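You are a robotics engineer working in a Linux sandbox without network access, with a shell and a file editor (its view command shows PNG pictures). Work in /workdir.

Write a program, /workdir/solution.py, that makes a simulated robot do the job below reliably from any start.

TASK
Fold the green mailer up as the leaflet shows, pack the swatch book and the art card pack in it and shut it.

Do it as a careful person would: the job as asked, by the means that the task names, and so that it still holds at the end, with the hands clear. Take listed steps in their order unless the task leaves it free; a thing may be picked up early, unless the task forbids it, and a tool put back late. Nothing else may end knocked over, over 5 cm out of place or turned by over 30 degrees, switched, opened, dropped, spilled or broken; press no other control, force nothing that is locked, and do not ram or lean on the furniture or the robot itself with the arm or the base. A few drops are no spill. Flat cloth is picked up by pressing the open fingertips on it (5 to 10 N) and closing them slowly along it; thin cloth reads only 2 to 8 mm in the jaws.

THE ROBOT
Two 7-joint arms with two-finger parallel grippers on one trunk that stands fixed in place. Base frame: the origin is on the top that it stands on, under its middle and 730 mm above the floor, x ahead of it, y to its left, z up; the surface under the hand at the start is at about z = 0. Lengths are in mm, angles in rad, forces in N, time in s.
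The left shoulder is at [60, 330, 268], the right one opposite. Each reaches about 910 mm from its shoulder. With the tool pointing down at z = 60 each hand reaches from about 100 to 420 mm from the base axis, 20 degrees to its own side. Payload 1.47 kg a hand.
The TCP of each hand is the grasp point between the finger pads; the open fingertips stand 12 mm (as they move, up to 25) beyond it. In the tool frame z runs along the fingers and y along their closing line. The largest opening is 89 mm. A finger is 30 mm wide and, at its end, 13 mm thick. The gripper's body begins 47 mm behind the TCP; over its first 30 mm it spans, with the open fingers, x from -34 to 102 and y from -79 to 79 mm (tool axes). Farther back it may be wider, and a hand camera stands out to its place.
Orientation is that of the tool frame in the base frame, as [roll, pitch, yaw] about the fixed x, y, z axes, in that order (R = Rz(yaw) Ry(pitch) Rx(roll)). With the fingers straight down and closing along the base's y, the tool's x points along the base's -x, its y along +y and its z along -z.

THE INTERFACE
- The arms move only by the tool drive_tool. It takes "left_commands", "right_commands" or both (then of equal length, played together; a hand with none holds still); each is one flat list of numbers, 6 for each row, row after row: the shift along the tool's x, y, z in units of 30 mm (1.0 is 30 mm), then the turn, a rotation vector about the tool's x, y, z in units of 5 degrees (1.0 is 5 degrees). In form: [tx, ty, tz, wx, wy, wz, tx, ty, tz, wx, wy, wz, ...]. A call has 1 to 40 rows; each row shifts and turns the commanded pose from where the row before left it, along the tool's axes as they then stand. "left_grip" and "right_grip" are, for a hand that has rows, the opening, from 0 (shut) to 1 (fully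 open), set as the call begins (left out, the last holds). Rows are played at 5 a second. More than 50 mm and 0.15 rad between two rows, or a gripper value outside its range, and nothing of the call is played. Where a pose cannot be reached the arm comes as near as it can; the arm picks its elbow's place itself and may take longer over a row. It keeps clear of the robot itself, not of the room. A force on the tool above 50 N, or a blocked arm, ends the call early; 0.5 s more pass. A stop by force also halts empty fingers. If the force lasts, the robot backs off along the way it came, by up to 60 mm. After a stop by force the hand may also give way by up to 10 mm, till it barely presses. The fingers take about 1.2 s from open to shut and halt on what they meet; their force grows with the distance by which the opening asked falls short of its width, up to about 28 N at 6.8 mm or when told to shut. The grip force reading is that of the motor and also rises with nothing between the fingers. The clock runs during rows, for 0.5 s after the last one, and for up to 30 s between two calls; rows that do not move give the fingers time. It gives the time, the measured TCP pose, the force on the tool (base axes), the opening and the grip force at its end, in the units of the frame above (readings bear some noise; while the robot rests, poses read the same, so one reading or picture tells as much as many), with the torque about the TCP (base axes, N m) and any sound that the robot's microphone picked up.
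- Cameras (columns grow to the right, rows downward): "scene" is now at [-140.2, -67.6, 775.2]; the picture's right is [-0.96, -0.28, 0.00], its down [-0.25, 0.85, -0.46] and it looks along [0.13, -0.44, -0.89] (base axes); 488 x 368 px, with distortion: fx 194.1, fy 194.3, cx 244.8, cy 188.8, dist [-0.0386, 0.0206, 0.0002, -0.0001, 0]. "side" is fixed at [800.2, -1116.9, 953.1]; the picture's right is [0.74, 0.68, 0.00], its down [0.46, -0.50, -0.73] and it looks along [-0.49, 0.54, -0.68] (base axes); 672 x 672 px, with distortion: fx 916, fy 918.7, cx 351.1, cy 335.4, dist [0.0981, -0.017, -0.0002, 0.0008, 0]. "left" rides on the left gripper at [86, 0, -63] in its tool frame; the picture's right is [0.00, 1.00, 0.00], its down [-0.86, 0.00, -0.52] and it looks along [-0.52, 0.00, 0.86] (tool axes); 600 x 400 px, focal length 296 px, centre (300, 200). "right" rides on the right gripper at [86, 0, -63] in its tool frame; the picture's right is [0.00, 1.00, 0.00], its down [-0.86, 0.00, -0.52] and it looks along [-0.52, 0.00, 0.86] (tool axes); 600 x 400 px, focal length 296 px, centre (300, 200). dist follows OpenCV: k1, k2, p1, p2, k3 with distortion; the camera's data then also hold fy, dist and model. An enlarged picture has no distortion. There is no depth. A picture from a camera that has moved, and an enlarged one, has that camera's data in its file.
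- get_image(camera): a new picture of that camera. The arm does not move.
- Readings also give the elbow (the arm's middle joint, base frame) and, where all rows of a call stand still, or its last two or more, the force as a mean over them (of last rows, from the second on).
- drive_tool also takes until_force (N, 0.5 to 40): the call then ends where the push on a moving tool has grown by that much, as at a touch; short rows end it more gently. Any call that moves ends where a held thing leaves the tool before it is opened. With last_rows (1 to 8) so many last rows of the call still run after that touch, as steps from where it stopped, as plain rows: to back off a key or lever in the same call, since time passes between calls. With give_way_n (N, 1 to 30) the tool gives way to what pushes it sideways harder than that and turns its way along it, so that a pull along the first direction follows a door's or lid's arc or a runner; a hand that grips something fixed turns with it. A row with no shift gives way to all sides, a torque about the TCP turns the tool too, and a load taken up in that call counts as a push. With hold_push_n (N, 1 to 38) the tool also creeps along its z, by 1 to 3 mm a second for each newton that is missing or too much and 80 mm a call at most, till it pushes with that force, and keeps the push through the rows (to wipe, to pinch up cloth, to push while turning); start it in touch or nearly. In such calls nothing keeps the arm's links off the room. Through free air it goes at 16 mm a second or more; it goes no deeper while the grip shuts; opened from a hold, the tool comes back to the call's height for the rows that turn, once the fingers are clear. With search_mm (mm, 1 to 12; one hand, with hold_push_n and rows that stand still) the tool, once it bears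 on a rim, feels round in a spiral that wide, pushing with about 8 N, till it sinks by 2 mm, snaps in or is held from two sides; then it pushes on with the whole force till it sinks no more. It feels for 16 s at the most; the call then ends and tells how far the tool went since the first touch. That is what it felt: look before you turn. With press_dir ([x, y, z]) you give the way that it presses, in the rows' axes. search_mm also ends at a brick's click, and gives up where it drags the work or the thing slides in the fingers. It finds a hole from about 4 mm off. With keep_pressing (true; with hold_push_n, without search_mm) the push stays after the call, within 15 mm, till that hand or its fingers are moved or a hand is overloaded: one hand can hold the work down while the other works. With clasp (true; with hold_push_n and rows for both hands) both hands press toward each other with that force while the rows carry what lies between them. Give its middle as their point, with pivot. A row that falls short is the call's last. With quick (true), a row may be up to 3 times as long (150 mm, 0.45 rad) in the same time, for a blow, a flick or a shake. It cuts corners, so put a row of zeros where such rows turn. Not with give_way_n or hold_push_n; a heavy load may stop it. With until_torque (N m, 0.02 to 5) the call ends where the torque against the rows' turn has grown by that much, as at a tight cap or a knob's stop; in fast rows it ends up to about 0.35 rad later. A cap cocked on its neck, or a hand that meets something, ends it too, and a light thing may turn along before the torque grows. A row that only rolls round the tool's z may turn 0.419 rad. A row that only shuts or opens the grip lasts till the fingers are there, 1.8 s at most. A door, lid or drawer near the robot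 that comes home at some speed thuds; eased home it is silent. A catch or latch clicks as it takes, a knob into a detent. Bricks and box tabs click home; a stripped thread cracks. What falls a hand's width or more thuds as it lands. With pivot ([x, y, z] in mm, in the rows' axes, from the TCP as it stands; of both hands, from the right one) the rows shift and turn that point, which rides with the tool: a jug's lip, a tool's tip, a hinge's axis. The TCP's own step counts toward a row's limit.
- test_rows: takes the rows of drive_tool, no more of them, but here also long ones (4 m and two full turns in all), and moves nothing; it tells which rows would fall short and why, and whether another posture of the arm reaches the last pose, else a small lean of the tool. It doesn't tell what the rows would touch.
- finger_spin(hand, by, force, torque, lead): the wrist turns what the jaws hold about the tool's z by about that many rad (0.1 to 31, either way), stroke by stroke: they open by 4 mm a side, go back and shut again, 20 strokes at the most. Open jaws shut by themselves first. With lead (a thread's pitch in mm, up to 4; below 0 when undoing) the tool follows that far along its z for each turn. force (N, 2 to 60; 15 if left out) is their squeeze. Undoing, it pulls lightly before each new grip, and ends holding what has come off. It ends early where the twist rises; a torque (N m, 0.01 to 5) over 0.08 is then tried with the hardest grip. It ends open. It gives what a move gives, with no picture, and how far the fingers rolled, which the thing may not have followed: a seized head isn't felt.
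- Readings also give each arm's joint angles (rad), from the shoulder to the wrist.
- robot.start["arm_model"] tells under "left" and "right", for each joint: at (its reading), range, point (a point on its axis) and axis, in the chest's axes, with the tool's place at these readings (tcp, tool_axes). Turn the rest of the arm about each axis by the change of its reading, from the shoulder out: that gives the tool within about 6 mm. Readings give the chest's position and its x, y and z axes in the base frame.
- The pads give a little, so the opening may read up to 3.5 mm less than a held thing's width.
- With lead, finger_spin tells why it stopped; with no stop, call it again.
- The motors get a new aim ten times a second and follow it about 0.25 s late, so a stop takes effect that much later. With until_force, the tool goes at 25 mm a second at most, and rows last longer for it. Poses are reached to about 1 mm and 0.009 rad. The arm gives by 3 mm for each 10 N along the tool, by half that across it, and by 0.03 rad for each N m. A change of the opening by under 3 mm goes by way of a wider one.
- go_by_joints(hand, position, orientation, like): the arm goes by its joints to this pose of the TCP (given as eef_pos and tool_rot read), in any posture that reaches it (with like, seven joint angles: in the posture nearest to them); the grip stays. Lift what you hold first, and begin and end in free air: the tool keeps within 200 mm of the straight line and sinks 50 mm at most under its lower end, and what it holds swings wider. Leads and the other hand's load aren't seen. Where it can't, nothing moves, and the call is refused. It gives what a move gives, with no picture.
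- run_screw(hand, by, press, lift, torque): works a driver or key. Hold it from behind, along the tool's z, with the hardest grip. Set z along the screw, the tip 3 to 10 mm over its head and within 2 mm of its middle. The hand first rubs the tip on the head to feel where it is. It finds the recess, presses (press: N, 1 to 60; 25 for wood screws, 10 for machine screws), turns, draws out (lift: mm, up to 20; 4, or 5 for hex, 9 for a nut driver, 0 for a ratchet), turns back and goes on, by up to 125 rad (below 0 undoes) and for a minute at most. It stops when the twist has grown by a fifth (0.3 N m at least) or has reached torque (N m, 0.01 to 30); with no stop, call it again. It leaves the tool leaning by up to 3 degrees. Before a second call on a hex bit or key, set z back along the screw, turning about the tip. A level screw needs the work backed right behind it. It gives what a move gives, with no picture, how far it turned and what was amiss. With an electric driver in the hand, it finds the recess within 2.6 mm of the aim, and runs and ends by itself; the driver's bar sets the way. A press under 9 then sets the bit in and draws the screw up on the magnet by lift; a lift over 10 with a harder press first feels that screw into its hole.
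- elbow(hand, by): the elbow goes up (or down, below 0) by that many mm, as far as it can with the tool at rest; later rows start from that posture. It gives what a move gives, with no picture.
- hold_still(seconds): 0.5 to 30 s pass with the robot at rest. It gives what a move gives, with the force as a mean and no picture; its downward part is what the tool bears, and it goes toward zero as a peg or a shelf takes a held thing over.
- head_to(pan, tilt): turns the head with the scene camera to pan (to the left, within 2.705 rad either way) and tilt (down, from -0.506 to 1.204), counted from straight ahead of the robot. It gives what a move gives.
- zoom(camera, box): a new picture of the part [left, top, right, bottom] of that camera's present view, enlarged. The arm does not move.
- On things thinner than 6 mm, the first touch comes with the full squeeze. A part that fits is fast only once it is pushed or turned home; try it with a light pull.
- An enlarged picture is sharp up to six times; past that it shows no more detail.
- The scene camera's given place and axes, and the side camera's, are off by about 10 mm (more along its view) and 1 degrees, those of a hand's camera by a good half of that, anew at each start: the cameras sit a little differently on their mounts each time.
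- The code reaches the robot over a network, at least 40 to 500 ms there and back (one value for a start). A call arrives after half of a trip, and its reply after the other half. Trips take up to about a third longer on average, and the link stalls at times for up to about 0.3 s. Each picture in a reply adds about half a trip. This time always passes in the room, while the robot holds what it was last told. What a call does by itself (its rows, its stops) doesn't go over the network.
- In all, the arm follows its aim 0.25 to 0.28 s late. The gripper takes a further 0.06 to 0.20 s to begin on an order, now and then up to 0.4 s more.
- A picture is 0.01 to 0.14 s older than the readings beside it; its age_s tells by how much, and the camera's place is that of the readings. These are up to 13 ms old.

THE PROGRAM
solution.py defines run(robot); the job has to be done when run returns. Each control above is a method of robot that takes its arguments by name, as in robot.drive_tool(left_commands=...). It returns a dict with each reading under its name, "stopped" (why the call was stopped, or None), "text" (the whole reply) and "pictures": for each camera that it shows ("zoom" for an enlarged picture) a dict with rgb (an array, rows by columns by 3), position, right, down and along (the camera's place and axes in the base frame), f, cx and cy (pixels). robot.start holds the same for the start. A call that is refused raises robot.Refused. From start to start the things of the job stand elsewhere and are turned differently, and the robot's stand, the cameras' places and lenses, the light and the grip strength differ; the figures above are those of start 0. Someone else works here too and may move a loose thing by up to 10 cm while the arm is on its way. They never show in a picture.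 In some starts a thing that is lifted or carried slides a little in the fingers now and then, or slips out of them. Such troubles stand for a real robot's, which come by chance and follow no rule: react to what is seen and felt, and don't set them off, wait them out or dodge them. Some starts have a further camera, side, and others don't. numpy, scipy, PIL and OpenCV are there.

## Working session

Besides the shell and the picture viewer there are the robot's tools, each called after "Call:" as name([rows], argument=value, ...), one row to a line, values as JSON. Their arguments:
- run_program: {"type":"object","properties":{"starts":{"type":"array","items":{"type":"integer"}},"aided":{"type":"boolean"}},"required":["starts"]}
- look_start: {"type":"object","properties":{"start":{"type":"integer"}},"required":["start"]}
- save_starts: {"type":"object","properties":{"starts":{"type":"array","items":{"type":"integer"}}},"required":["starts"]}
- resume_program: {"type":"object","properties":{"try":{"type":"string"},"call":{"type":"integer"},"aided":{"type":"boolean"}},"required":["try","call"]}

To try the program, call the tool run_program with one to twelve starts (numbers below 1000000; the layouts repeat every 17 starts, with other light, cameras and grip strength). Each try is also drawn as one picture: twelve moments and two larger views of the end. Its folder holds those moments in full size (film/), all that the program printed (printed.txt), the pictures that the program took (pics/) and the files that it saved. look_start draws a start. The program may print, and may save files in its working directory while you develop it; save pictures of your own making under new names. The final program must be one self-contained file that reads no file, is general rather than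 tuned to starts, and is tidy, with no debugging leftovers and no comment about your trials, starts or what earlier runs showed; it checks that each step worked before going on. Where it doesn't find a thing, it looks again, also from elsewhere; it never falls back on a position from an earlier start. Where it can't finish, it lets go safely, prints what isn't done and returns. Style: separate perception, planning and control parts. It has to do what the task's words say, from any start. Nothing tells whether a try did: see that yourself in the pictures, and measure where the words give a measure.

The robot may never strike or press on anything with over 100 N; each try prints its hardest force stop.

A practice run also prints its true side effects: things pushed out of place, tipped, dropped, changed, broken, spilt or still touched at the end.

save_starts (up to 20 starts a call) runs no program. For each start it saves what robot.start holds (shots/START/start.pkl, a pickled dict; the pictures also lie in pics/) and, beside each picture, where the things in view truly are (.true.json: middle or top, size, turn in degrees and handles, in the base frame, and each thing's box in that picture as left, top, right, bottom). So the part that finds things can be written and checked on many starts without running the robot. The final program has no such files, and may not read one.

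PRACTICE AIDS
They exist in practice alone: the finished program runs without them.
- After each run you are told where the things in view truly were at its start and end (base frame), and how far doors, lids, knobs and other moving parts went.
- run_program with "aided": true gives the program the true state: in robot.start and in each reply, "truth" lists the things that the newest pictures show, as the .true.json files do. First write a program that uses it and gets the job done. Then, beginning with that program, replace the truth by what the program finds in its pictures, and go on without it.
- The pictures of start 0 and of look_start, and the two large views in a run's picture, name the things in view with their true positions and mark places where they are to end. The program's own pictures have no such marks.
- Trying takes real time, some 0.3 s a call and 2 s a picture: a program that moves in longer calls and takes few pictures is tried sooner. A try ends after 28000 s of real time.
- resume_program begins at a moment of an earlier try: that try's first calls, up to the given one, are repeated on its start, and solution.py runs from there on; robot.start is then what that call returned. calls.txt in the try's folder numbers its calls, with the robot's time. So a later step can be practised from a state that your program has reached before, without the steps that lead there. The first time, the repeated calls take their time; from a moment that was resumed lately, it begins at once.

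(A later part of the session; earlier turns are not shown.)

```bash
cd /workdir; ls; wc -l src/*.py
```

```text
L.py
dev.py
dv
ev.py
exp.py
lg
lib0.py
lib1.py
lib2.py
lib3.py
lib4.py
lib5.py
lib6.py
mk
model.py
mont.py
pics
pr
runs
s1.py
seq.py
shots
solution.py
src
start0
sw.py
t1.py
t2.py
t3.py
t4.py
t5.py
t6.py
t7.py
t8.py
tab.py
v
  120 src/00_geometry.py
  215 src/10_models.py
   91 src/20_views.py
  143 src/22_mailer_sight.py
  229 src/30_postures.py
  268 src/32_ways.py
  194 src/34_layout.py
  151 src/40_body.py
   36 src/42_sight.py
  161 src/44_hands.py
  296 src/50_steps.py
 1904 total
```

```bash
cd /workdir; cat src/00_geometry.py src/10_models.py
```

```text
"""Fold the green mailer, pack the swatch book and the art card pack in it, and shut it.

Parts: geometry, models, perception, planning, control, and the job itself.
Lengths are in mm and angles in degrees, joint angles in rad. Poses are 4 x 4 matrices.
An arm or a side of the box is +1 (left) or -1 (right).
"""
from contextlib import suppress
from dataclasses import dataclass, field, replace
from functools import partial
from itertools import product

import cv2
import numpy as np
from numpy.linalg import inv, norm
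from scipy.spatial.transform import Rotation


class Trouble(Exception):
    """A step could not be planned or did not go as planned."""


# ======================================================================================
# Geometry
# ======================================================================================

X, Y, Z = np.eye(3)


def unit(v):
    return np.asarray(v, float) / norm(v)


def turn(axis, angle):
    return Rotation.from_rotvec(np.asarray(axis, float) * np.radians(angle)).as_matrix()


def heading(angle):
    return np.array([np.cos(np.radians(angle)), np.sin(np.radians(angle)), 0.0])


def bearing(v):
    return np.degrees(np.arctan2(v[1], v[0]))


def wrap(angle, period=360):
    return (angle + period / 2) % period - period / 2


def pose(axes=np.eye(3), position=(0, 0, 0)):
    out = np.eye(4)
    out[:3, :3], out[:3, 3] = axes, position
    return out


def flat_pose(x, y, yaw):
    return pose(turn(Z, yaw), (x, y, 0))


def turn_about(point, axis, angle):
    axes = turn(axis, angle)
    return pose(axes, point - axes @ point)


def moved(frame, shift):
    return pose(frame[:3, :3], frame[:3, 3] + shift)


def placed(axes, point, feature):
    """The pose with these axes that brings its own point `feature` to `point`."""
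    return pose(axes, np.asarray(point, float) - axes @ np.asarray(feature, float))


def apply(frame, points):
    return np.asarray(points, float) @ frame[:3, :3].T + frame[:3, 3]


def axes_from(z, y):
    z = unit(z)
    y = unit(y - z * np.dot(y, z))
    return np.column_stack([np.cross(y, z), y, z])


def difference(a, b):
    """Shift (base axes) and rotation vector (a's axes) that lead from pose a to pose b."""
    return b[:3, 3] - a[:3, 3], Rotation.from_matrix(a[:3, :3].T @ b[:3, :3]).as_rotvec()


def apart(a, b):
    """How far two poses are from each other, with a turn counted at an arm of 100 mm."""
    shift, spin = difference(a, b)
    return norm(shift) + 100 * norm(spin)


def subdivided(way, step, angle):
    """The way with poses put in between, at most `step` mm and `angle` rad apart."""
    out = [way[0]]
    for a, b in zip(way, way[1:]):
        shift, spin = difference(a, b)
        n = max(1, int(np.ceil(max(norm(shift) / step, norm(spin) / angle) - 1e-6)))
        parts = np.arange(1, n + 1)[:, None] / n
        spins = Rotation.from_rotvec(parts * spin).as_matrix()
        out += [pose(a[:3, :3] @ r, a[:3, 3] + k * shift) for r, k in zip(spins, parts)]
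    return out


def segment_distance(points, a, b):
    along = np.clip((points - a) @ (b - a) / np.dot(b - a, b - a), 0, 1)
    return norm(points - a - along[..., None] * (b - a), axis=-1)


def block_corners(block):
    return np.array(list(product(block[0:2], block[2:4], block[4:6])), float)


def block_distance(points, blocks):
    """Signed distance of each point to the nearest block (x0, x1, y0, y1, z0, z1)."""
    out = np.maximum(blocks[:, 0::2] - points[..., None, :], points[..., None, :] - blocks[:, 1::2])
    return (norm(np.maximum(out, 0), axis=-1) + np.minimum(out.max(-1), 0)).min(-1)


# ======================================================================================
# Models: the robot
# ======================================================================================

ARM_NAME = {1: "left", -1: "right"}
LINKS = np.array([[0, 0, 0], [0, 0, 0], [0, 0, 293], [52.5, 0, 0], [-77.5, 0, 342.5],
                  [0, 0, 0], [-76, 0, 97]], float)
FLANGE_TO_TCP = 149.8
JOINT_LOW = np.array([-3.054, -2.024, -3.054, -0.052, -3.054, -1.658, -3.054])
JOINT_HIGH = np.array([3.054, 2.059, 3.054, 3.159, 3.054, 3.106, 3.054])
FULL_OPENING = 89.0
HAND_CAMERA = np.array([86.0, 0, -63])
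MAST = [(np.array([0.0, 0, 0]), np.array([0.0, 0, 55]), 47),
        (np.array([-65.0, 0, 78]), np.array([52.0, 0, 78]), 34),
        (np.array([10.0, 0, 90]), np.array([-150.0, 0, 700]), 22)]


def shoulder(arm):
    return np.array([60.0, 330.0 * arm, 268.0])


def column(arm):
    """The fixed post under a shoulder as a capsule."""
    return shoulder(arm) * [1, 1, 0], shoulder(arm), 63


def kinematics(arm, joints):
    """Tool axes, TCP, joint axes and joint points for a batch of postures (n x 7)."""
    n = len(joints)
    axes, point = np.tile(np.eye(3), (n, 1, 1)), np.tile(shoulder(arm), (n, 1))
    joint_axes, joint_points = np.empty((n, 7, 3)), np.empty((n, 7, 3))
    cos, sin = np.cos(joints)[..., None], np.sin(joints)[..., None]
    for i in range(7):
        point = point + axes @ LINKS[i]
        a, b, about, sign = (2, 0, 1, 1) if i % 2 else (0, 1, 2, -arm)
        joint_axes[:, i], joint_points[:, i] = sign * axes[:, :, about], point
        u, v = axes[:, :, a].copy(), axes[:, :, b].copy()
        axes[:, :, a] = cos[:, i] * u + sign * sin[:, i] * v
        axes[:, :, b] = cos[:, i] * v - sign * sin[:, i] * u
    return axes * [-1, -1, 1], point + axes[:, :, 2] * FLANGE_TO_TCP, joint_axes, joint_points


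def arm_balls(arm, joints):
    """Centres (n x k x 3) and radii of balls that fill an arm from shoulder to palm."""
    axes, tcp, joint_axes, points = kinematics(arm, joints)
    side, tool = -arm * joint_axes, axes[:, :, 2]
    forearm = points[:, 5] - 250 * side[:, 4]
    spine = [(points[:, 1], 0, 0), (points[:, 1] + 75 * side[:, 1], 50, 1),
             (points[:, 1] + 130 * side[:, 2], 58, 2), (points[:, 2] - 80 * side[:, 2], 55, 2),
             (points[:, 3] + 50 * side[:, 3], 52, 2), (points[:, 3] - 70 * side[:, 3], 50, 3),
             (forearm - 50 * side[:, 3], 50, 3), (forearm + 90 * side[:, 4], 48, 2),
             (points[:, 5] - 70 * side[:, 5] - 70 * side[:, 4], 40, 3), (points[:, 5] - 60 * side[:, 5], 42, 2),
             (points[:, 5] + 35 * side[:, 5], 48, 2), (points[:, 6] - 100 * tool, 46, 2), (tcp - 105 * tool, 48, 4)]
    centres, radii = [], []
    for (a, _, _), (b, radius, count) in zip(spine, spine[1:]):
        centres += [a + k / count * (b - a) for k in range(1, count + 1)]
        radii += [radius] * count
    return np.stack(centres, 1), np.array(radii, float)


def tip_length(opening):
    """How far the fingertips stand beyond the TCP."""
    return np.sqrt(55 ** 2 - (opening / 2 - 8.985) ** 2) - 29.84


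TIP = tip_length(0)


def hand_blocks(opening):
    """The gripper with its camera as blocks in the tool frame."""
    t, o = tip_length(opening), opening / 2
    blocks = [[-22, 28, -51, 51, -100, -47], [-31, 36, -52, 52, -165, -100], [-56, -30, -15, 15, -124, -80],
              [70, 108, -15, 15, -100, -50], [31, 80, -8, 8, -130, -85]]
    finger = [(16, o, o + 6.3, t - 40, t), (8, o, o + 13, t - 40, t - 8), (14, o, o + 16, t - 55, t - 40),
              (14, o + 4, o + 30, t - 68, t - 54), (7, 64, 85, -76, -44), (7, 50, 70, -90, -72)]
    for side, (x, y0, y1, z0, z1) in product((1, -1), finger):
        blocks.append([-x, x, *sorted((side * y0, side * y1)), z0, z1])
    return np.array(blocks, float)


def hand_balls(axes, tcp, opening):
    """Centres (n x k x 3) and radii of balls that fill the gripper at n poses."""
    t, o = tip_length(opening), opening / 2
    balls = [(0, 0, -75, 42), (-40, 0, -100, 24), (55, 0, -105, 20), (89, 0, -75, 28)]
    for side in (1, -1):
        balls += [(0, side * (o + 3), t - 14, 15), (0, side * (o + 8), t - 45, 18), (0, side * 62, -62, 24)]
    balls = np.array(balls)
    return balls[:, :3] @ axes.transpose(0, 2, 1) + tcp[:, None], balls[:, 3]


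def all_balls(arm, joints, opening):
    """Centres and radii of the balls that fill an arm and its hand in one posture."""
    parts = arm_balls(arm, joints[None]), hand_balls(*kinematics(arm, joints[None])[:2], opening)
    return np.vstack([centres[0] for centres, _ in parts]), np.concatenate([radii for _, radii in parts])


# ======================================================================================
# Models: the mailer and the things that go in it
# ======================================================================================
# The mailer's frame lies under the middle of its base: x along the long side, y toward
# the lid. Each panel is described where it lies in the flat blank.

CARD = 3.0
HALF_LENGTH, HALF_DEPTH = 88.3, 54.0
FRONT_EDGE, LID_CREASE, TUCK_CREASE, TUCK_EDGE = -114.0, 115.2, 219.5, 274.0
EAR_CREASE, WING_CREASE, FLAP_EDGE = 84.8, 77.0, 217.4
BLANK_MIDDLE = np.array([0.0, 45, 0])

# Each thing's frame lies under its middle, with x along its long side.
ITEMS = ("swatch book", "art card pack")
ITEM_SIZE = np.array([92.0, 53.0, 17.5])
ITEM_POINTS = np.array(list(product(np.linspace(-0.5, 0.5, 7), np.linspace(-0.5, 0.5, 4), (0, 1)))) * ITEM_SIZE


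@dataclass
class Panel:
    parent: str
    hinge: np.ndarray
    axis: np.ndarray
    outline: np.ndarray

    def samples(self, step):
        """Points that cover the panel's middle plane, its rim included."""
        low, high = self.outline.min(0), self.outline.max(0)
        contour = self.outline.astype(np.float32)
        points = [p for p in product(np.arange(low[0], high[0], step), np.arange(low[1], high[1], step))
                  if cv2.pointPolygonTest(contour, p, False) > 0]
        for a, b in zip(self.outline, np.roll(self.outline, -1, 0)):
            points += list(np.linspace(a, b, int(norm(b - a) / step) + 1, endpoint=False))
        return np.column_stack([points, np.full(len(points), CARD / 2)])


def sided(name, side):
    return f"{name} {ARM_NAME[side]}"


def make_panels():
    """The panels, parents first, with outlines that run counter-clockwise."""
    def panel(parent, hinge, axis, outline):
        outline = np.array(outline, float)
        if cv2.contourArea(outline.astype(np.float32), True) < 0:
            outline = outline[::-1]
        return Panel(parent, np.array([*hinge, CARD / 2]), axis, outline)

    def symmetric(half, flip):
        return half + [tuple(np.multiply(p, flip)) for p in half[::-1]]

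    def across(*half):
        return symmetric(list(half), (-1, 1))

    panels = {
        "base": panel("", (0, 0), X, across((HALF_LENGTH, -HALF_DEPTH), (HALF_LENGTH, HALF_DEPTH))),
        "front": panel("base", (0, -HALF_DEPTH), -X, across(
            (EAR_CREASE, -HALF_DEPTH), (EAR_CREASE, FRONT_EDGE), (10, FRONT_EDGE), (8.5, -108.5), (3.5, -104.5))),
        "back": panel("base", (0, HALF_DEPTH), X, across((EAR_CREASE, HALF_DEPTH), (EAR_CREASE, LID_CREASE))),
        "lid": panel("back", (0, LID_CREASE), X, across((WING_CREASE, LID_CREASE), (WING_CREASE, TUCK_CREASE))),
        "tuck": panel("lid", (0, TUCK_CREASE), X, across((72.5, TUCK_CREASE), (72.5, 254), (67, 268), (53, TUCK_EDGE))),
    }
    ear = [(EAR_CREASE, 56), (133.5, 56), (133.5, 97.5), (109.3, 110.5), (EAR_CREASE, 113)]
    wing = [(WING_CREASE, 117), (88, 119), (100, 126), (116, 141), (128, 161), (128, 194), (WING_CREASE, 212)]
    inner = [(156.1, 51), (213.5, 48), (213.5, 38), (FLAP_EDGE, 38), (FLAP_EDGE, 18), (213.5, 18)]
    for side in (1, -1):
        for name, parent, outline in (
                ("back ear", "back", ear),
                ("front ear", "front", [(x, -y) for x, y in ear]),
                ("wing", "lid", wing),
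                ("outer", "base", symmetric([(HALF_LENGTH, HALF_DEPTH), (149.3, HALF_DEPTH)], (1, -1))),
                ("top", sided("outer", side), symmetric([(149.3, 51), (156.1, 51)], (1, -1))),
                ("inner", sided("top", side), symmetric(inner, (1, -1)))):
            panels[sided(name, side)] = panel(parent, (side * outline[0][0], 0), -side * Y,
                                              [(side * x, y) for x, y in outline])
    return panels


PANELS = make_panels()
FOLDS = list(PANELS)[1:]
PANEL_POINTS = {name: panel.samples(12) for name, panel in PANELS.items()}
BLANK_POINTS = np.vstack([panel.samples(25) for panel in PANELS.values()])


def panel_frame(name, folds):
    """Takes a panel from its place in the flat blank to its place at these folds."""
    panel = PANELS[name]
    if not panel.parent:
        return np.eye(4)
    return panel_frame(panel.parent, folds) @ turn_about(panel.hinge, panel.axis, folds.get(name, 0))


@dataclass
class Mailer:
    frame: np.ndarray
    folds: dict = field(default_factory=lambda: dict.fromkeys(FOLDS, 0.0))

    @property
    def centre(self):
        return self.frame[:3, 3]

    @property
    def yaw(self):
        return bearing(self.frame[:3, 0])

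    def folded(self, folds):
        return Mailer(self.frame, {**self.folds, **folds})

    def frames(self):
        out = {}
        for name, panel in PANELS.items():
            out[name] = (out[panel.parent] @ turn_about(panel.hinge, panel.axis, self.folds[name])
                         if panel.parent else self.frame)
        return out

    def points(self):
        return np.vstack([apply(frame, PANEL_POINTS[name]) for name, frame in self.frames().items()])
```

```bash
cd /workdir; cat src/20_views.py src/22_mailer_sight.py src/30_postures.py
```

```text
# ======================================================================================
# Perception: pictures
# ======================================================================================

GREEN = 0.045


def small_motion(vector):
    """A shift in mm and a rotation vector in degrees as a pose."""
    return pose(Rotation.from_rotvec(np.radians(vector[3:])).as_matrix(), vector[:3])


def sample(image, pixels):
    """The image's values at any array of pixel places; nan outside it."""
    flat = pixels.reshape(-1, 2).astype(np.float32)
    padded = np.vstack([flat, np.zeros((-len(flat) % 256 or 256, 2), np.float32)]).reshape(-1, 256, 2)
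    values = cv2.remap(image, padded, None, cv2.INTER_LINEAR, borderMode=cv2.BORDER_CONSTANT,
                       borderValue=(np.nan,) * 4)
    return values.reshape(-1, *image.shape[2:])[:len(flat)].reshape(pixels.shape[:-1] + image.shape[2:])


def fill(image, polygon, value=1):
    cv2.fillPoly(image, [np.round(np.clip(polygon, -5000, 5000) * 16).astype(np.int32)], value, shift=4)


class View:
    """One picture without distortion, with its camera's place and what of the robot stands in it."""

    def __init__(self, camera, picture, mounts, balls, blocks):
        self.camera, self.mounts = camera, mounts
        self.rgb = np.asarray(picture["rgb"], np.float32)
        self.stated = pose(np.column_stack([picture[k] for k in ("right", "down", "along")]), picture["position"])
        self.focal, self.middle = picture["f"], np.array([picture["cx"], picture["cy"]]) - 0.5
        self.refresh()
        red, green, blue = cv2.split(cv2.GaussianBlur(self.rgb, (0, 0), 0.8))
        self.green = (green - np.maximum(red, blue)) / (red + green + blue + 40)
        self.robot_depth = self.draw_robot(balls, blocks)

    def refresh(self):
        """Takes over what is known by now of how the camera sits on its mount."""
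        self.frame = self.stated @ small_motion(self.mounts[self.camera])

    @property
    def place(self):
        return self.frame[:3, 3]

    @property
    def shape(self):
        return self.rgb.shape[:2]

    def local(self, points):
        return (points - self.place) @ self.frame[:3, :3]

    def project(self, points):
        local = self.local(points)
        return local[..., :2] / np.maximum(local[..., 2:], 5) * self.focal + self.middle

    def on_level(self, pixels, height):
        """Where the rays through pixels meet a level plane."""
        flat = (np.asarray(pixels, float) - self.middle) / self.focal
        rays = np.concatenate([flat, np.ones_like(flat[..., :1])], -1) @ self.frame[:3, :3].T
        return self.place + rays * (height - self.place[2]) / np.minimum(rays[..., 2:], -1e-3)

    def shows(self, points):
        pixels = self.project(points)
        return ((pixels > 2) & (pixels < np.array(self.shape[::-1]) - 3)).all(-1) & (self.local(points)[..., 2] > 40)

    def draw_robot(self, balls, blocks):
        """For each pixel, how far off the nearest part of the robot is that may cover it."""
        ring = np.array([heading(a) for a in range(0, 360, 30)])
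        shapes = list(blocks)
        for centre, radius in zip(*balls):
            ray = centre - self.place
            if norm(ray) > radius + 40:
                shapes.append(centre + 1.12 * (radius + 4) * ring @ axes_from(ray, [0.1, 0.7, 0.7] * np.ones(3)).T)
        depth = np.full(self.shape, np.inf, np.float32)
        for shape in sorted(shapes, key=lambda points: -norm(points.mean(0) - self.place)):
            if self.local(shape)[:, 2].min() > 8:
                hull = cv2.convexHull(self.project(shape).astype(np.float32))[:, 0]
                fill(depth, hull, float(norm(shape.mean(0) - self.place)))
        return cv2.erode(depth, np.ones((9, 9), np.uint8))

    def evidence(self, point, covers=()):
        """+1 where the picture is green, -1 where it is not, 0 where things near `point` may be hidden."""
        out = np.where(self.robot_depth < norm(point - self.place) + 130, 0, -1).astype(np.float32)
        for corners in covers:
            fill(out, cv2.convexHull(self.project(corners).astype(np.float32))[:, 0], 0)
        out[self.green > GREEN] = 1
        return out


# ======================================================================================
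# Perception: the mailer
# ======================================================================================

def find_blank(views):
    """The flat blank from its green outline anywhere on the table, and the share of it that shows."""
    step, half = 6.0, 54
    xs, ys = np.arange(-380, 760, step), np.arange(-1000, 1000, step)
    grid = np.stack([*np.meshgrid(xs, ys), np.full((len(ys), len(xs)), CARD)], -1)
    votes = np.zeros(grid.shape[:2], np.float32)
    for view in views:
        votes += np.nan_to_num(sample(view.evidence(np.array([600.0, 0, -200])), view.project(grid))) * view.shows(grid)
    votes = np.clip(votes, -1, 1)
    best = (-np.inf, None)
    for yaw in range(0, 360, 4):
        shape = np.zeros((2 * half + 1,) * 2, np.float32)
        for panel in PANELS.values():
            fill(shape, panel.outline @ turn(Z, yaw)[:2, :2].T / step + half)
        rim = cv2.dilate(shape, np.ones((9, 9), np.uint8)) - shape
        scores = cv2.matchTemplate(votes, shape - rim * 0.7, cv2.TM_CCORR) / (shape.sum() + 0.7 * rim.sum())
        row, col = np.unravel_index(scores.argmax(), scores.shape)
        if scores[row, col] > best[0]:
            best = (scores[row, col], flat_pose(xs[col + half], ys[row + half], yaw))
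    return Mailer(best[1]), best[0]


def rim_points(panel, step=4.0):
    """Points along a panel's outline, and for each a point 1 mm further along."""
    points, ahead = [], []
    for a, b in zip(panel.outline, np.roll(panel.outline, -1, 0)):
        n = int(norm(b - a) / step)
        for k in np.arange(1, n) / max(n, 1):
            points.append(a + k * (b - a))
            ahead.append(points[-1] + unit(b - a))
    return np.array([points, ahead])


RIMS = {name: rim_points(panel) for name, panel in PANELS.items()}


def lineage(name):
    """A panel's fold and the folds that carry it."""
    return [name] + lineage(PANELS[name].parent) if PANELS[name].parent else []


def facing(view, frame, flat):
    """Points of a panel on the face that the view sees, and +1 if that is the inner face."""
    inner = (view.place - frame[:3, 3]) @ frame[:3, 2] > CARD / 2
    return flat @ frame[:3, :2].T + frame[:3, 3] + frame[:3, 2] * CARD * inner, 1 if inner else -1


def silhouette(view, frames, shrink=1, canvas=None):
    if canvas is None:
        canvas = np.zeros([n // shrink for n in view.shape], np.float32)
    for name, frame in frames.items():
        fill(canvas, (view.project(facing(view, frame, PANELS[name].outline)[0]) + 0.5) / shrink - 0.5)
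    return canvas


def outline_in_view(view, frames):
    """The rim points at which green should end in the picture: places, pixels, normals, panels."""
    found = []
    for index, (name, frame) in enumerate(frames.items()):
        points, sense = facing(view, frame, RIMS[name])
        pixels = view.project(points)
        along = pixels[1] - pixels[0]
        normals = sense * np.column_stack([-along[:, 1], along[:, 0]]) / (norm(along, axis=1)[:, None] + 1e-9)
        found.append((points[0], pixels[0], normals, np.full(len(normals), index)))
    points, pixels, normals, panels = (np.concatenate(part) for part in zip(*found))
    cover = sample(silhouette(view, frames), pixels[:, None] + normals[:, None] * [[-2.5], [2.5], [5]])
    keep = view.shows(points) & (cover[:, 0] > 0.9) & (cover[:, 1:] < 0.1).all(1)
    return points[keep], pixels[keep], normals[keep], panels[keep]


def green_edges(view, evidence, pixels, normals, reach):
    """How far along each normal green really ends, within `reach` pixels; nan where it does not show."""
    offsets = np.arange(-reach - 3.0, reach + 3.5)
    profile = np.nan_to_num(sample(evidence, pixels[:, None] + normals[:, None] * offsets[:, None]))
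    inside = (profile[:, :-5] > 0.5) & (profile[:, 1:-4] > 0.5) & (profile[:, 2:-3] > 0)
    outside = (profile[:, 3:-2] <= 0) & (profile[:, 4:-1] < -0.5) & (profile[:, 5:] < -0.5)
    places = offsets[2:-3] + 0.5
    distance = np.where(inside & outside, np.abs(places), np.inf)
    rough = places[distance.argmin(1)]
    fine = rough[:, None] + np.arange(-2.5, 2.6, 0.5)
    red = sample(view.rgb, pixels[:, None] + normals[:, None] * fine[..., None])[..., 0]
    rise = np.maximum(np.nan_to_num(np.diff(red, axis=1)), 0) ** 2 + 0.5
    exact = (rise * (fine[:, 1:] - 0.25)).sum(1) / rise.sum(1)
    return np.where(np.isfinite(distance.min(1)), exact, np.nan)


def edge_effects(view, mailer, frames, points, normals, panels):
    """Pixels that each edge moves along its normal per unit of pose, of folds and of the camera's seat."""
    local = view.local(points)
    slope = np.column_stack([normals, -(normals * local[:, :2]).sum(1) / local[:, 2]]) * view.focal / local[:, 2:]
    pull = slope @ view.frame[:3, :3].T

    def turning(axis, through):
        return np.radians((pull * np.cross(axis, points - through)).sum(1))

    columns = [pull[:, 0], pull[:, 1], turning(Z, mailer.centre)]
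    for name in FOLDS:
        carried = np.array([name in lineage(other) for other in PANELS])[panels]
        columns.append(carried * turning(frames[name][:3, :3] @ PANELS[name].axis,
                                         apply(frames[name], PANELS[name].hinge)))
    return np.column_stack(columns), np.hstack([-slope, np.radians(np.cross(slope, local))])


def fit_mailer(views, guess, doubt, covers=(), reaches=(16, 12, 8, 6, 4, 3), seat_doubt=None):
    """Pulls a guess onto the green edges in the views.

    `doubt` is how far off x, y, yaw and each fold may be. With `seat_doubt`, which tells the
    same for each camera's seat on its mount, the seats are corrected too."""
    cameras = list(seat_doubt or ())
    mounts = views[0].mounts
    first = np.concatenate([[*guess.centre[:2], guess.yaw], [guess.folds[name] for name in FOLDS]]
                           + [mounts[camera] for camera in cameras])
    spread = np.concatenate([doubt] + [seat_doubt[camera] for camera in cameras])
    evidence = [view.evidence(guess.centre, covers) for view in views]
    state, mailer, own = first.copy(), guess, len(doubt)
    for reach in reaches:
        frames = mailer.frames()
        normal, pull = np.diag(spread ** -2.0), (first - state) / spread ** 2
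        for view, seen in zip(views, evidence):
            points, pixels, normals, panels = outline_in_view(view, frames)
            miss = green_edges(view, seen, pixels, normals, reach)
            ok = np.isfinite(miss)
            effects = np.zeros((ok.sum(), len(state)))
            effects[:, :own], seat = edge_effects(view, mailer, frames, points[ok], normals[ok], panels[ok])
            if view.camera in cameras:
                at = own + 6 * cameras.index(view.camera)
                effects[:, at:at + 6] = seat
            weights = 0.25 / (1 + (3 * miss[ok] / reach) ** 2)
            normal += effects.T @ (effects * weights[:, None])
            pull += effects.T @ (weights * miss[ok])
        state += np.linalg.solve(normal, pull)
        mailer = Mailer(flat_pose(*state[:3]), dict(zip(FOLDS, state[3:own])))
        for k, camera in enumerate(cameras):
            mounts[camera] = state[own + 6 * k:own + 6 * k + 6].copy()
        for view in views:
            view.refresh()
    return mailer


# ======================================================================================
# Planning: postures and free motion
# ======================================================================================

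AMPLE = 30.0


@dataclass
class Room:
    """What one arm has to keep clear of, how far to its side there is room, and its own opening."""
    other_centres: np.ndarray
    other_radii: np.ndarray
    things: np.ndarray
    width: float
    opening: float


@dataclass
class Transfer:
    """Rows out of the present place, a move by joints to entry[0], then rows along entry."""
    margin: float
    exit: list
    joints: np.ndarray
    entry: list


def converge(arm, joints, target, steps):
    """Least joint motion toward a pose, as the arm makes it; also the mm that remain."""
    for _ in range(steps):
        axes, tcp, joint_axes, points = kinematics(arm, joints)
        spin = Rotation.from_matrix(target[:3, :3] @ axes.transpose(0, 2, 1)).as_rotvec()
        error = np.hstack([(target[:3, 3] - tcp) / 1000, spin])[..., None]
        effect = np.concatenate([np.cross(joint_axes, tcp[:, None] - points) / 1000, joint_axes], 2)
        step = (effect @ np.linalg.solve(effect.transpose(0, 2, 1) @ effect + 1e-6 * np.eye(6), error))[..., 0]
        joints = joints + step * np.minimum(1, 0.5 / (np.abs(step).max(1, keepdims=True) + 1e-9))
    return joints, 1000 * norm(error[:, :3, 0], axis=1) + 100 * norm(error[:, 3:, 0], axis=1)


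def postures(arm, target):
    """A spread of the postures in which the arm reaches a pose."""
    toward = -arm * np.radians(bearing(target[:3, 3] - 200 * target[:3, 2] - shoulder(arm)))
    seeds = [(toward - swivel, lean, swivel, 2.0, 0, 1.1, roll)
             for swivel, lean, roll in product(np.linspace(-1.5, 1.5, 9), (-0.4, 0.4), (-2.1, 0, 2.1))]
    joints, left = converge(arm, np.array(seeds), target, 16)
    joints[:, 0::2] = wrap(joints[:, 0::2], 2 * np.pi)
    usable = (left < 1) & (joints > JOINT_LOW + 0.05).all(1) & (joints < JOINT_HIGH - 0.05).all(1)
    joints = joints[usable & (joints[:, 3] < 2.9) & (joints[:, 5] > 0.05)]
    return joints[np.unique(np.round(joints / 0.2), axis=0, return_index=True)[1]]


def track(arm, joints, way):
    """The postures (poses x starts x 7) that rows along a way lead through, and their worst miss."""
    passed, miss = [], np.zeros(len(joints))
    for target in subdivided(way, 35, 0.15):
        joints, left = converge(arm, joints, target, 2)
        passed.append(joints)
        miss = np.maximum(miss, left)
    return np.array(passed), miss


def ball_gap(centres, radii, others, other_radii):
    flat = centres.reshape(-1, 3)
    squared = (flat ** 2).sum(1)[:, None] + (others ** 2).sum(1) - 2 * flat @ others.T
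    gaps = (np.sqrt(np.maximum(squared, 0)) - other_radii).min(1)
    return (gaps.reshape(centres.shape[:2]) - radii).min(1)


def capsule_gap(centres, radii, capsules):
    return np.min([(segment_distance(centres, a, b) - radius - radii).min(1) for a, b, radius in capsules], 0)


def body_margin(centres, radii, room, posts):
    """Margin to the rest of the robot, from which an arm keeps some distance by itself."""
    gap = np.minimum(ball_gap(centres, radii, room.other_centres, room.other_radii), capsule_gap(centres, radii, posts))
    return np.minimum(2 * (gap - 13), capsule_gap(centres, radii, MAST))


def stand_gap(centres, radii, room):
    """Gap to the space round the robot's own patch of table, where a leaflet or a wall may stand."""
    x, y, z = np.moveaxis(centres, -1, 0)
    before = np.minimum(0.8 * (365 + 0.73 * z - x), 590 - x)
    behind = np.minimum(0.8 * (30 + 0.73 * z + x), 300 + x)
    return (np.min([before, behind, room.width - np.abs(y)], 0) - radii).min(1)


def arm_margin(arm, joints, room):
    """By how many mm each posture keeps the arm, without its hand, within bounds."""
    elbow = kinematics(arm, joints)[3][:, 3]
    centres, radii = arm_balls(arm, joints)
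    rear_corner = np.hypot(np.maximum(centres[..., 0] + 60, 0), np.maximum(465 - np.abs(centres[..., 1]), 0)) - radii
    folded = norm(centres[:, :2, None] - centres[:, None, 18:], axis=3) - radii[:2, None] - radii[18:]
    return np.min([
        2 * rear_corner.min(1), 2 * stand_gap(centres, radii, room), elbow[:, 2] - 380,
        300 * np.minimum(joints - JOINT_LOW, JOINT_HIGH - joints).min(1) - 12, 200 * joints[:, 5],
        300 * (3.06 - joints[:, 3]), 1.5 * (folded.min((1, 2)) - 44),
        body_margin(centres[:, :-2], radii[:-2], room, [column(-arm)])], 0)


def hand_margin(axes, tcp, room):
    """By how many mm the hand clears everything in passing."""
    centres, radii = hand_balls(axes, tcp, room.opening)
    return np.min([body_margin(centres, radii, room, [column(1), column(-1)]), stand_gap(centres, radii, room),
                   (centres[..., 2] - radii).min(1) - 25, ball_gap(centres, radii, room.things, 0)], 0)


def way_margin(arm, joints, way, room):
    """The least arm margin along a way for each starting posture, and the postures at its end."""
    passed, miss = track(arm, joints, way)
    margin = arm_margin(arm, passed.reshape(-1, 7), room).reshape(passed.shape[:2]).min(0)
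    return np.where(miss < 12, margin, -1000), passed[-1]


def passing_margin(way, room):
    poses = np.array(subdivided(way, 30, 0.2))
    return hand_margin(poses[:, :3, :3], poses[:, :3, 3], room).min()


def swing_margin(arm, start, ends, room):
    """The least margin of arm and hand on a move by joints from one posture to each of several.

    A start that is already tight is held against the move less and less as it goes."""
    parts = np.linspace(0, 1, 13)[:, None, None]
    joints = (start + parts * (ends - start)).reshape(-1, 7)
    axes, tcp = kinematics(arm, joints)[:2]
    first, last = tcp[0], kinematics(arm, ends)[1]
    margins = [arm_margin(arm, joints, room) + 10, hand_margin(axes, tcp, room) - 10]
    margins = np.reshape(margins, (2, len(parts), -1))
    margins += np.maximum(AMPLE - margins[:, :1], 0) * np.maximum(1 - 2 * parts[..., 0], 0)
    tcp = tcp.reshape(len(parts), -1, 3)
    astray = 170 - norm(tcp - (first + parts * (last - first)), axis=2)
    sunk = tcp[..., 2] - np.minimum(first[2], last[:, 2]) + 45
    return np.min([*margins, astray, 2 * sunk], 0)[1:].min(0)


def drawn_out(arm, tool, radius):
    """The pose moved away from the arm's own shoulder to at least this radius."""
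    out = (tool[:3, 3] - shoulder(arm)) * [1, 1, 0]
    return moved(tool, out * max(0, radius / norm(out) - 1))


def raised(tool, height):
    return moved(tool, Z * max(0, height - tool[2, 3]))


def upright(tool):
    axis = np.cross(tool[:3, 2], -Z)
    angle = np.degrees(np.arctan2(norm(axis), -tool[2, 2]))
    return pose(turn(axis / max(norm(axis), 1e-9), angle) @ tool[:3, :3], tool[:3, 3])


def lifted_off(arm, tool, height=80):
    """The way up from a press."""
    return [moved(tool, 15 * Z), drawn_out(arm, moved(tool, height * Z), 290)]


def side_ways(arm, tool, height):
    """Short ways from a pose out into free air, the plainest first."""
    over = raised(tool, height)
    wide = drawn_out(arm, over, 320)
    homeward = moved(wide, 0.6 * (np.array([330, 170 * arm, max(height, 200)]) - wide[:3, 3]))
    return [[over], [over, wide], [over, upright(wide)], [over, homeward], [over, upright(homeward)],
            [moved(over, 80 * Z)], [moved(over, 80 * Z), raised(homeward, over[2, 3] + 80)]]


def plan_transfer(arm, joints, tool, way, room, height, barred):
    """The clearest transfer to the start of a way, in a posture that also suits the way itself.

    No move by joints ends near one of the `barred` poses."""
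    wary = replace(room, other_radii=room.other_radii + 15)
    best = Transfer(-np.inf, [], joints, [])
    exits = [([], joints, np.inf)]
    for out in side_ways(arm, tool, tool[2, 3] + 40):
        margin, after = way_margin(arm, joints[None], [tool] + out, room)
        exits.append((out, after[0], min(margin[0], passing_margin(out, room)) + 10))
    for rank, entry in enumerate(side_ways(arm, way[0], height)):
        entry = entry[::-1]
        ends = postures(arm, entry[0])
        limit = passing_margin(entry, room) + 10
        if not len(ends) or limit < best.margin or any(apart(entry[0], each) < 45 for each in barred):
            continue
        own, lasts = way_margin(arm, ends, entry + way, room)
        own = np.minimum(own, min(limit, AMPLE))
        untidy = 2 * np.abs(ends[:, 2]) + 0.1 * np.maximum(290 - arm * kinematics(arm, lasts)[3][:, 3, 1], 0)
        keep = np.argsort(untidy - own)[:14]
        ends, own, untidy = ends[keep], own[keep], untidy[keep]
        for order, (out, start, out_margin) in enumerate(exits):
            if min(own.max(), out_margin) < best.margin:
                continue
            margin = np.minimum(np.minimum(own, out_margin), swing_margin(arm, start, ends, wary))
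            cost = untidy + np.abs(ends - start).max(1) + 0.5 * (rank + order)
            k = np.argmax(margin - cost)
            if margin[k] - cost[k] > best.margin:
                best = Transfer(margin[k] - cost[k], out, ends[k], entry + way[:1])
            if best.margin > own[0] - untidy[0] - 6:
                break
        if best.margin > AMPLE - 12:
            break
    return best


def looking_poses(camera, target):
    """Tool poses that hold the hand camera at a place with a target in its clear view."""
    view = unit(np.subtract(target, camera))
    level = unit(np.cross(Z, view))
    return [placed(axes_from(turn(y, 22) @ view, y), camera, HAND_CAMERA) for y in (-level, level)]


def perch(arm):
    """Where an idle hand waits: high beside the work, with its camera on it."""
    return looking_poses((420, 270 * arm, 410), (220, 0, 40))[1]


def stand_back(arm):
    """Pose and posture in which an idle arm waits while the other one reaches over to its side."""
    tool = moved(perch(arm), (0, 90 * arm, 110))
    return tool, converge(arm, np.array([[-1.1, -0.4, 0.7, 1.6, 0.5, 2.0, 0.8]]), tool, 8)[0][0]


def way_quality(arm, way, room):
    """The margin that the best posture keeps on a way."""
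    starts = postures(arm, way[0])
    if not len(starts):
        return -np.inf
    poses = np.array(subdivided(way, 30, 0.2))
    centres, radii = hand_balls(poses[:, :3, :3], poses[:, :3, 3], room.opening)
    return min(way_margin(arm, starts, way, room)[0].max(), stand_gap(centres, radii, room).min() + 15,
               body_margin(centres, radii, room, [column(1), column(-1)]).min() + 5)
```

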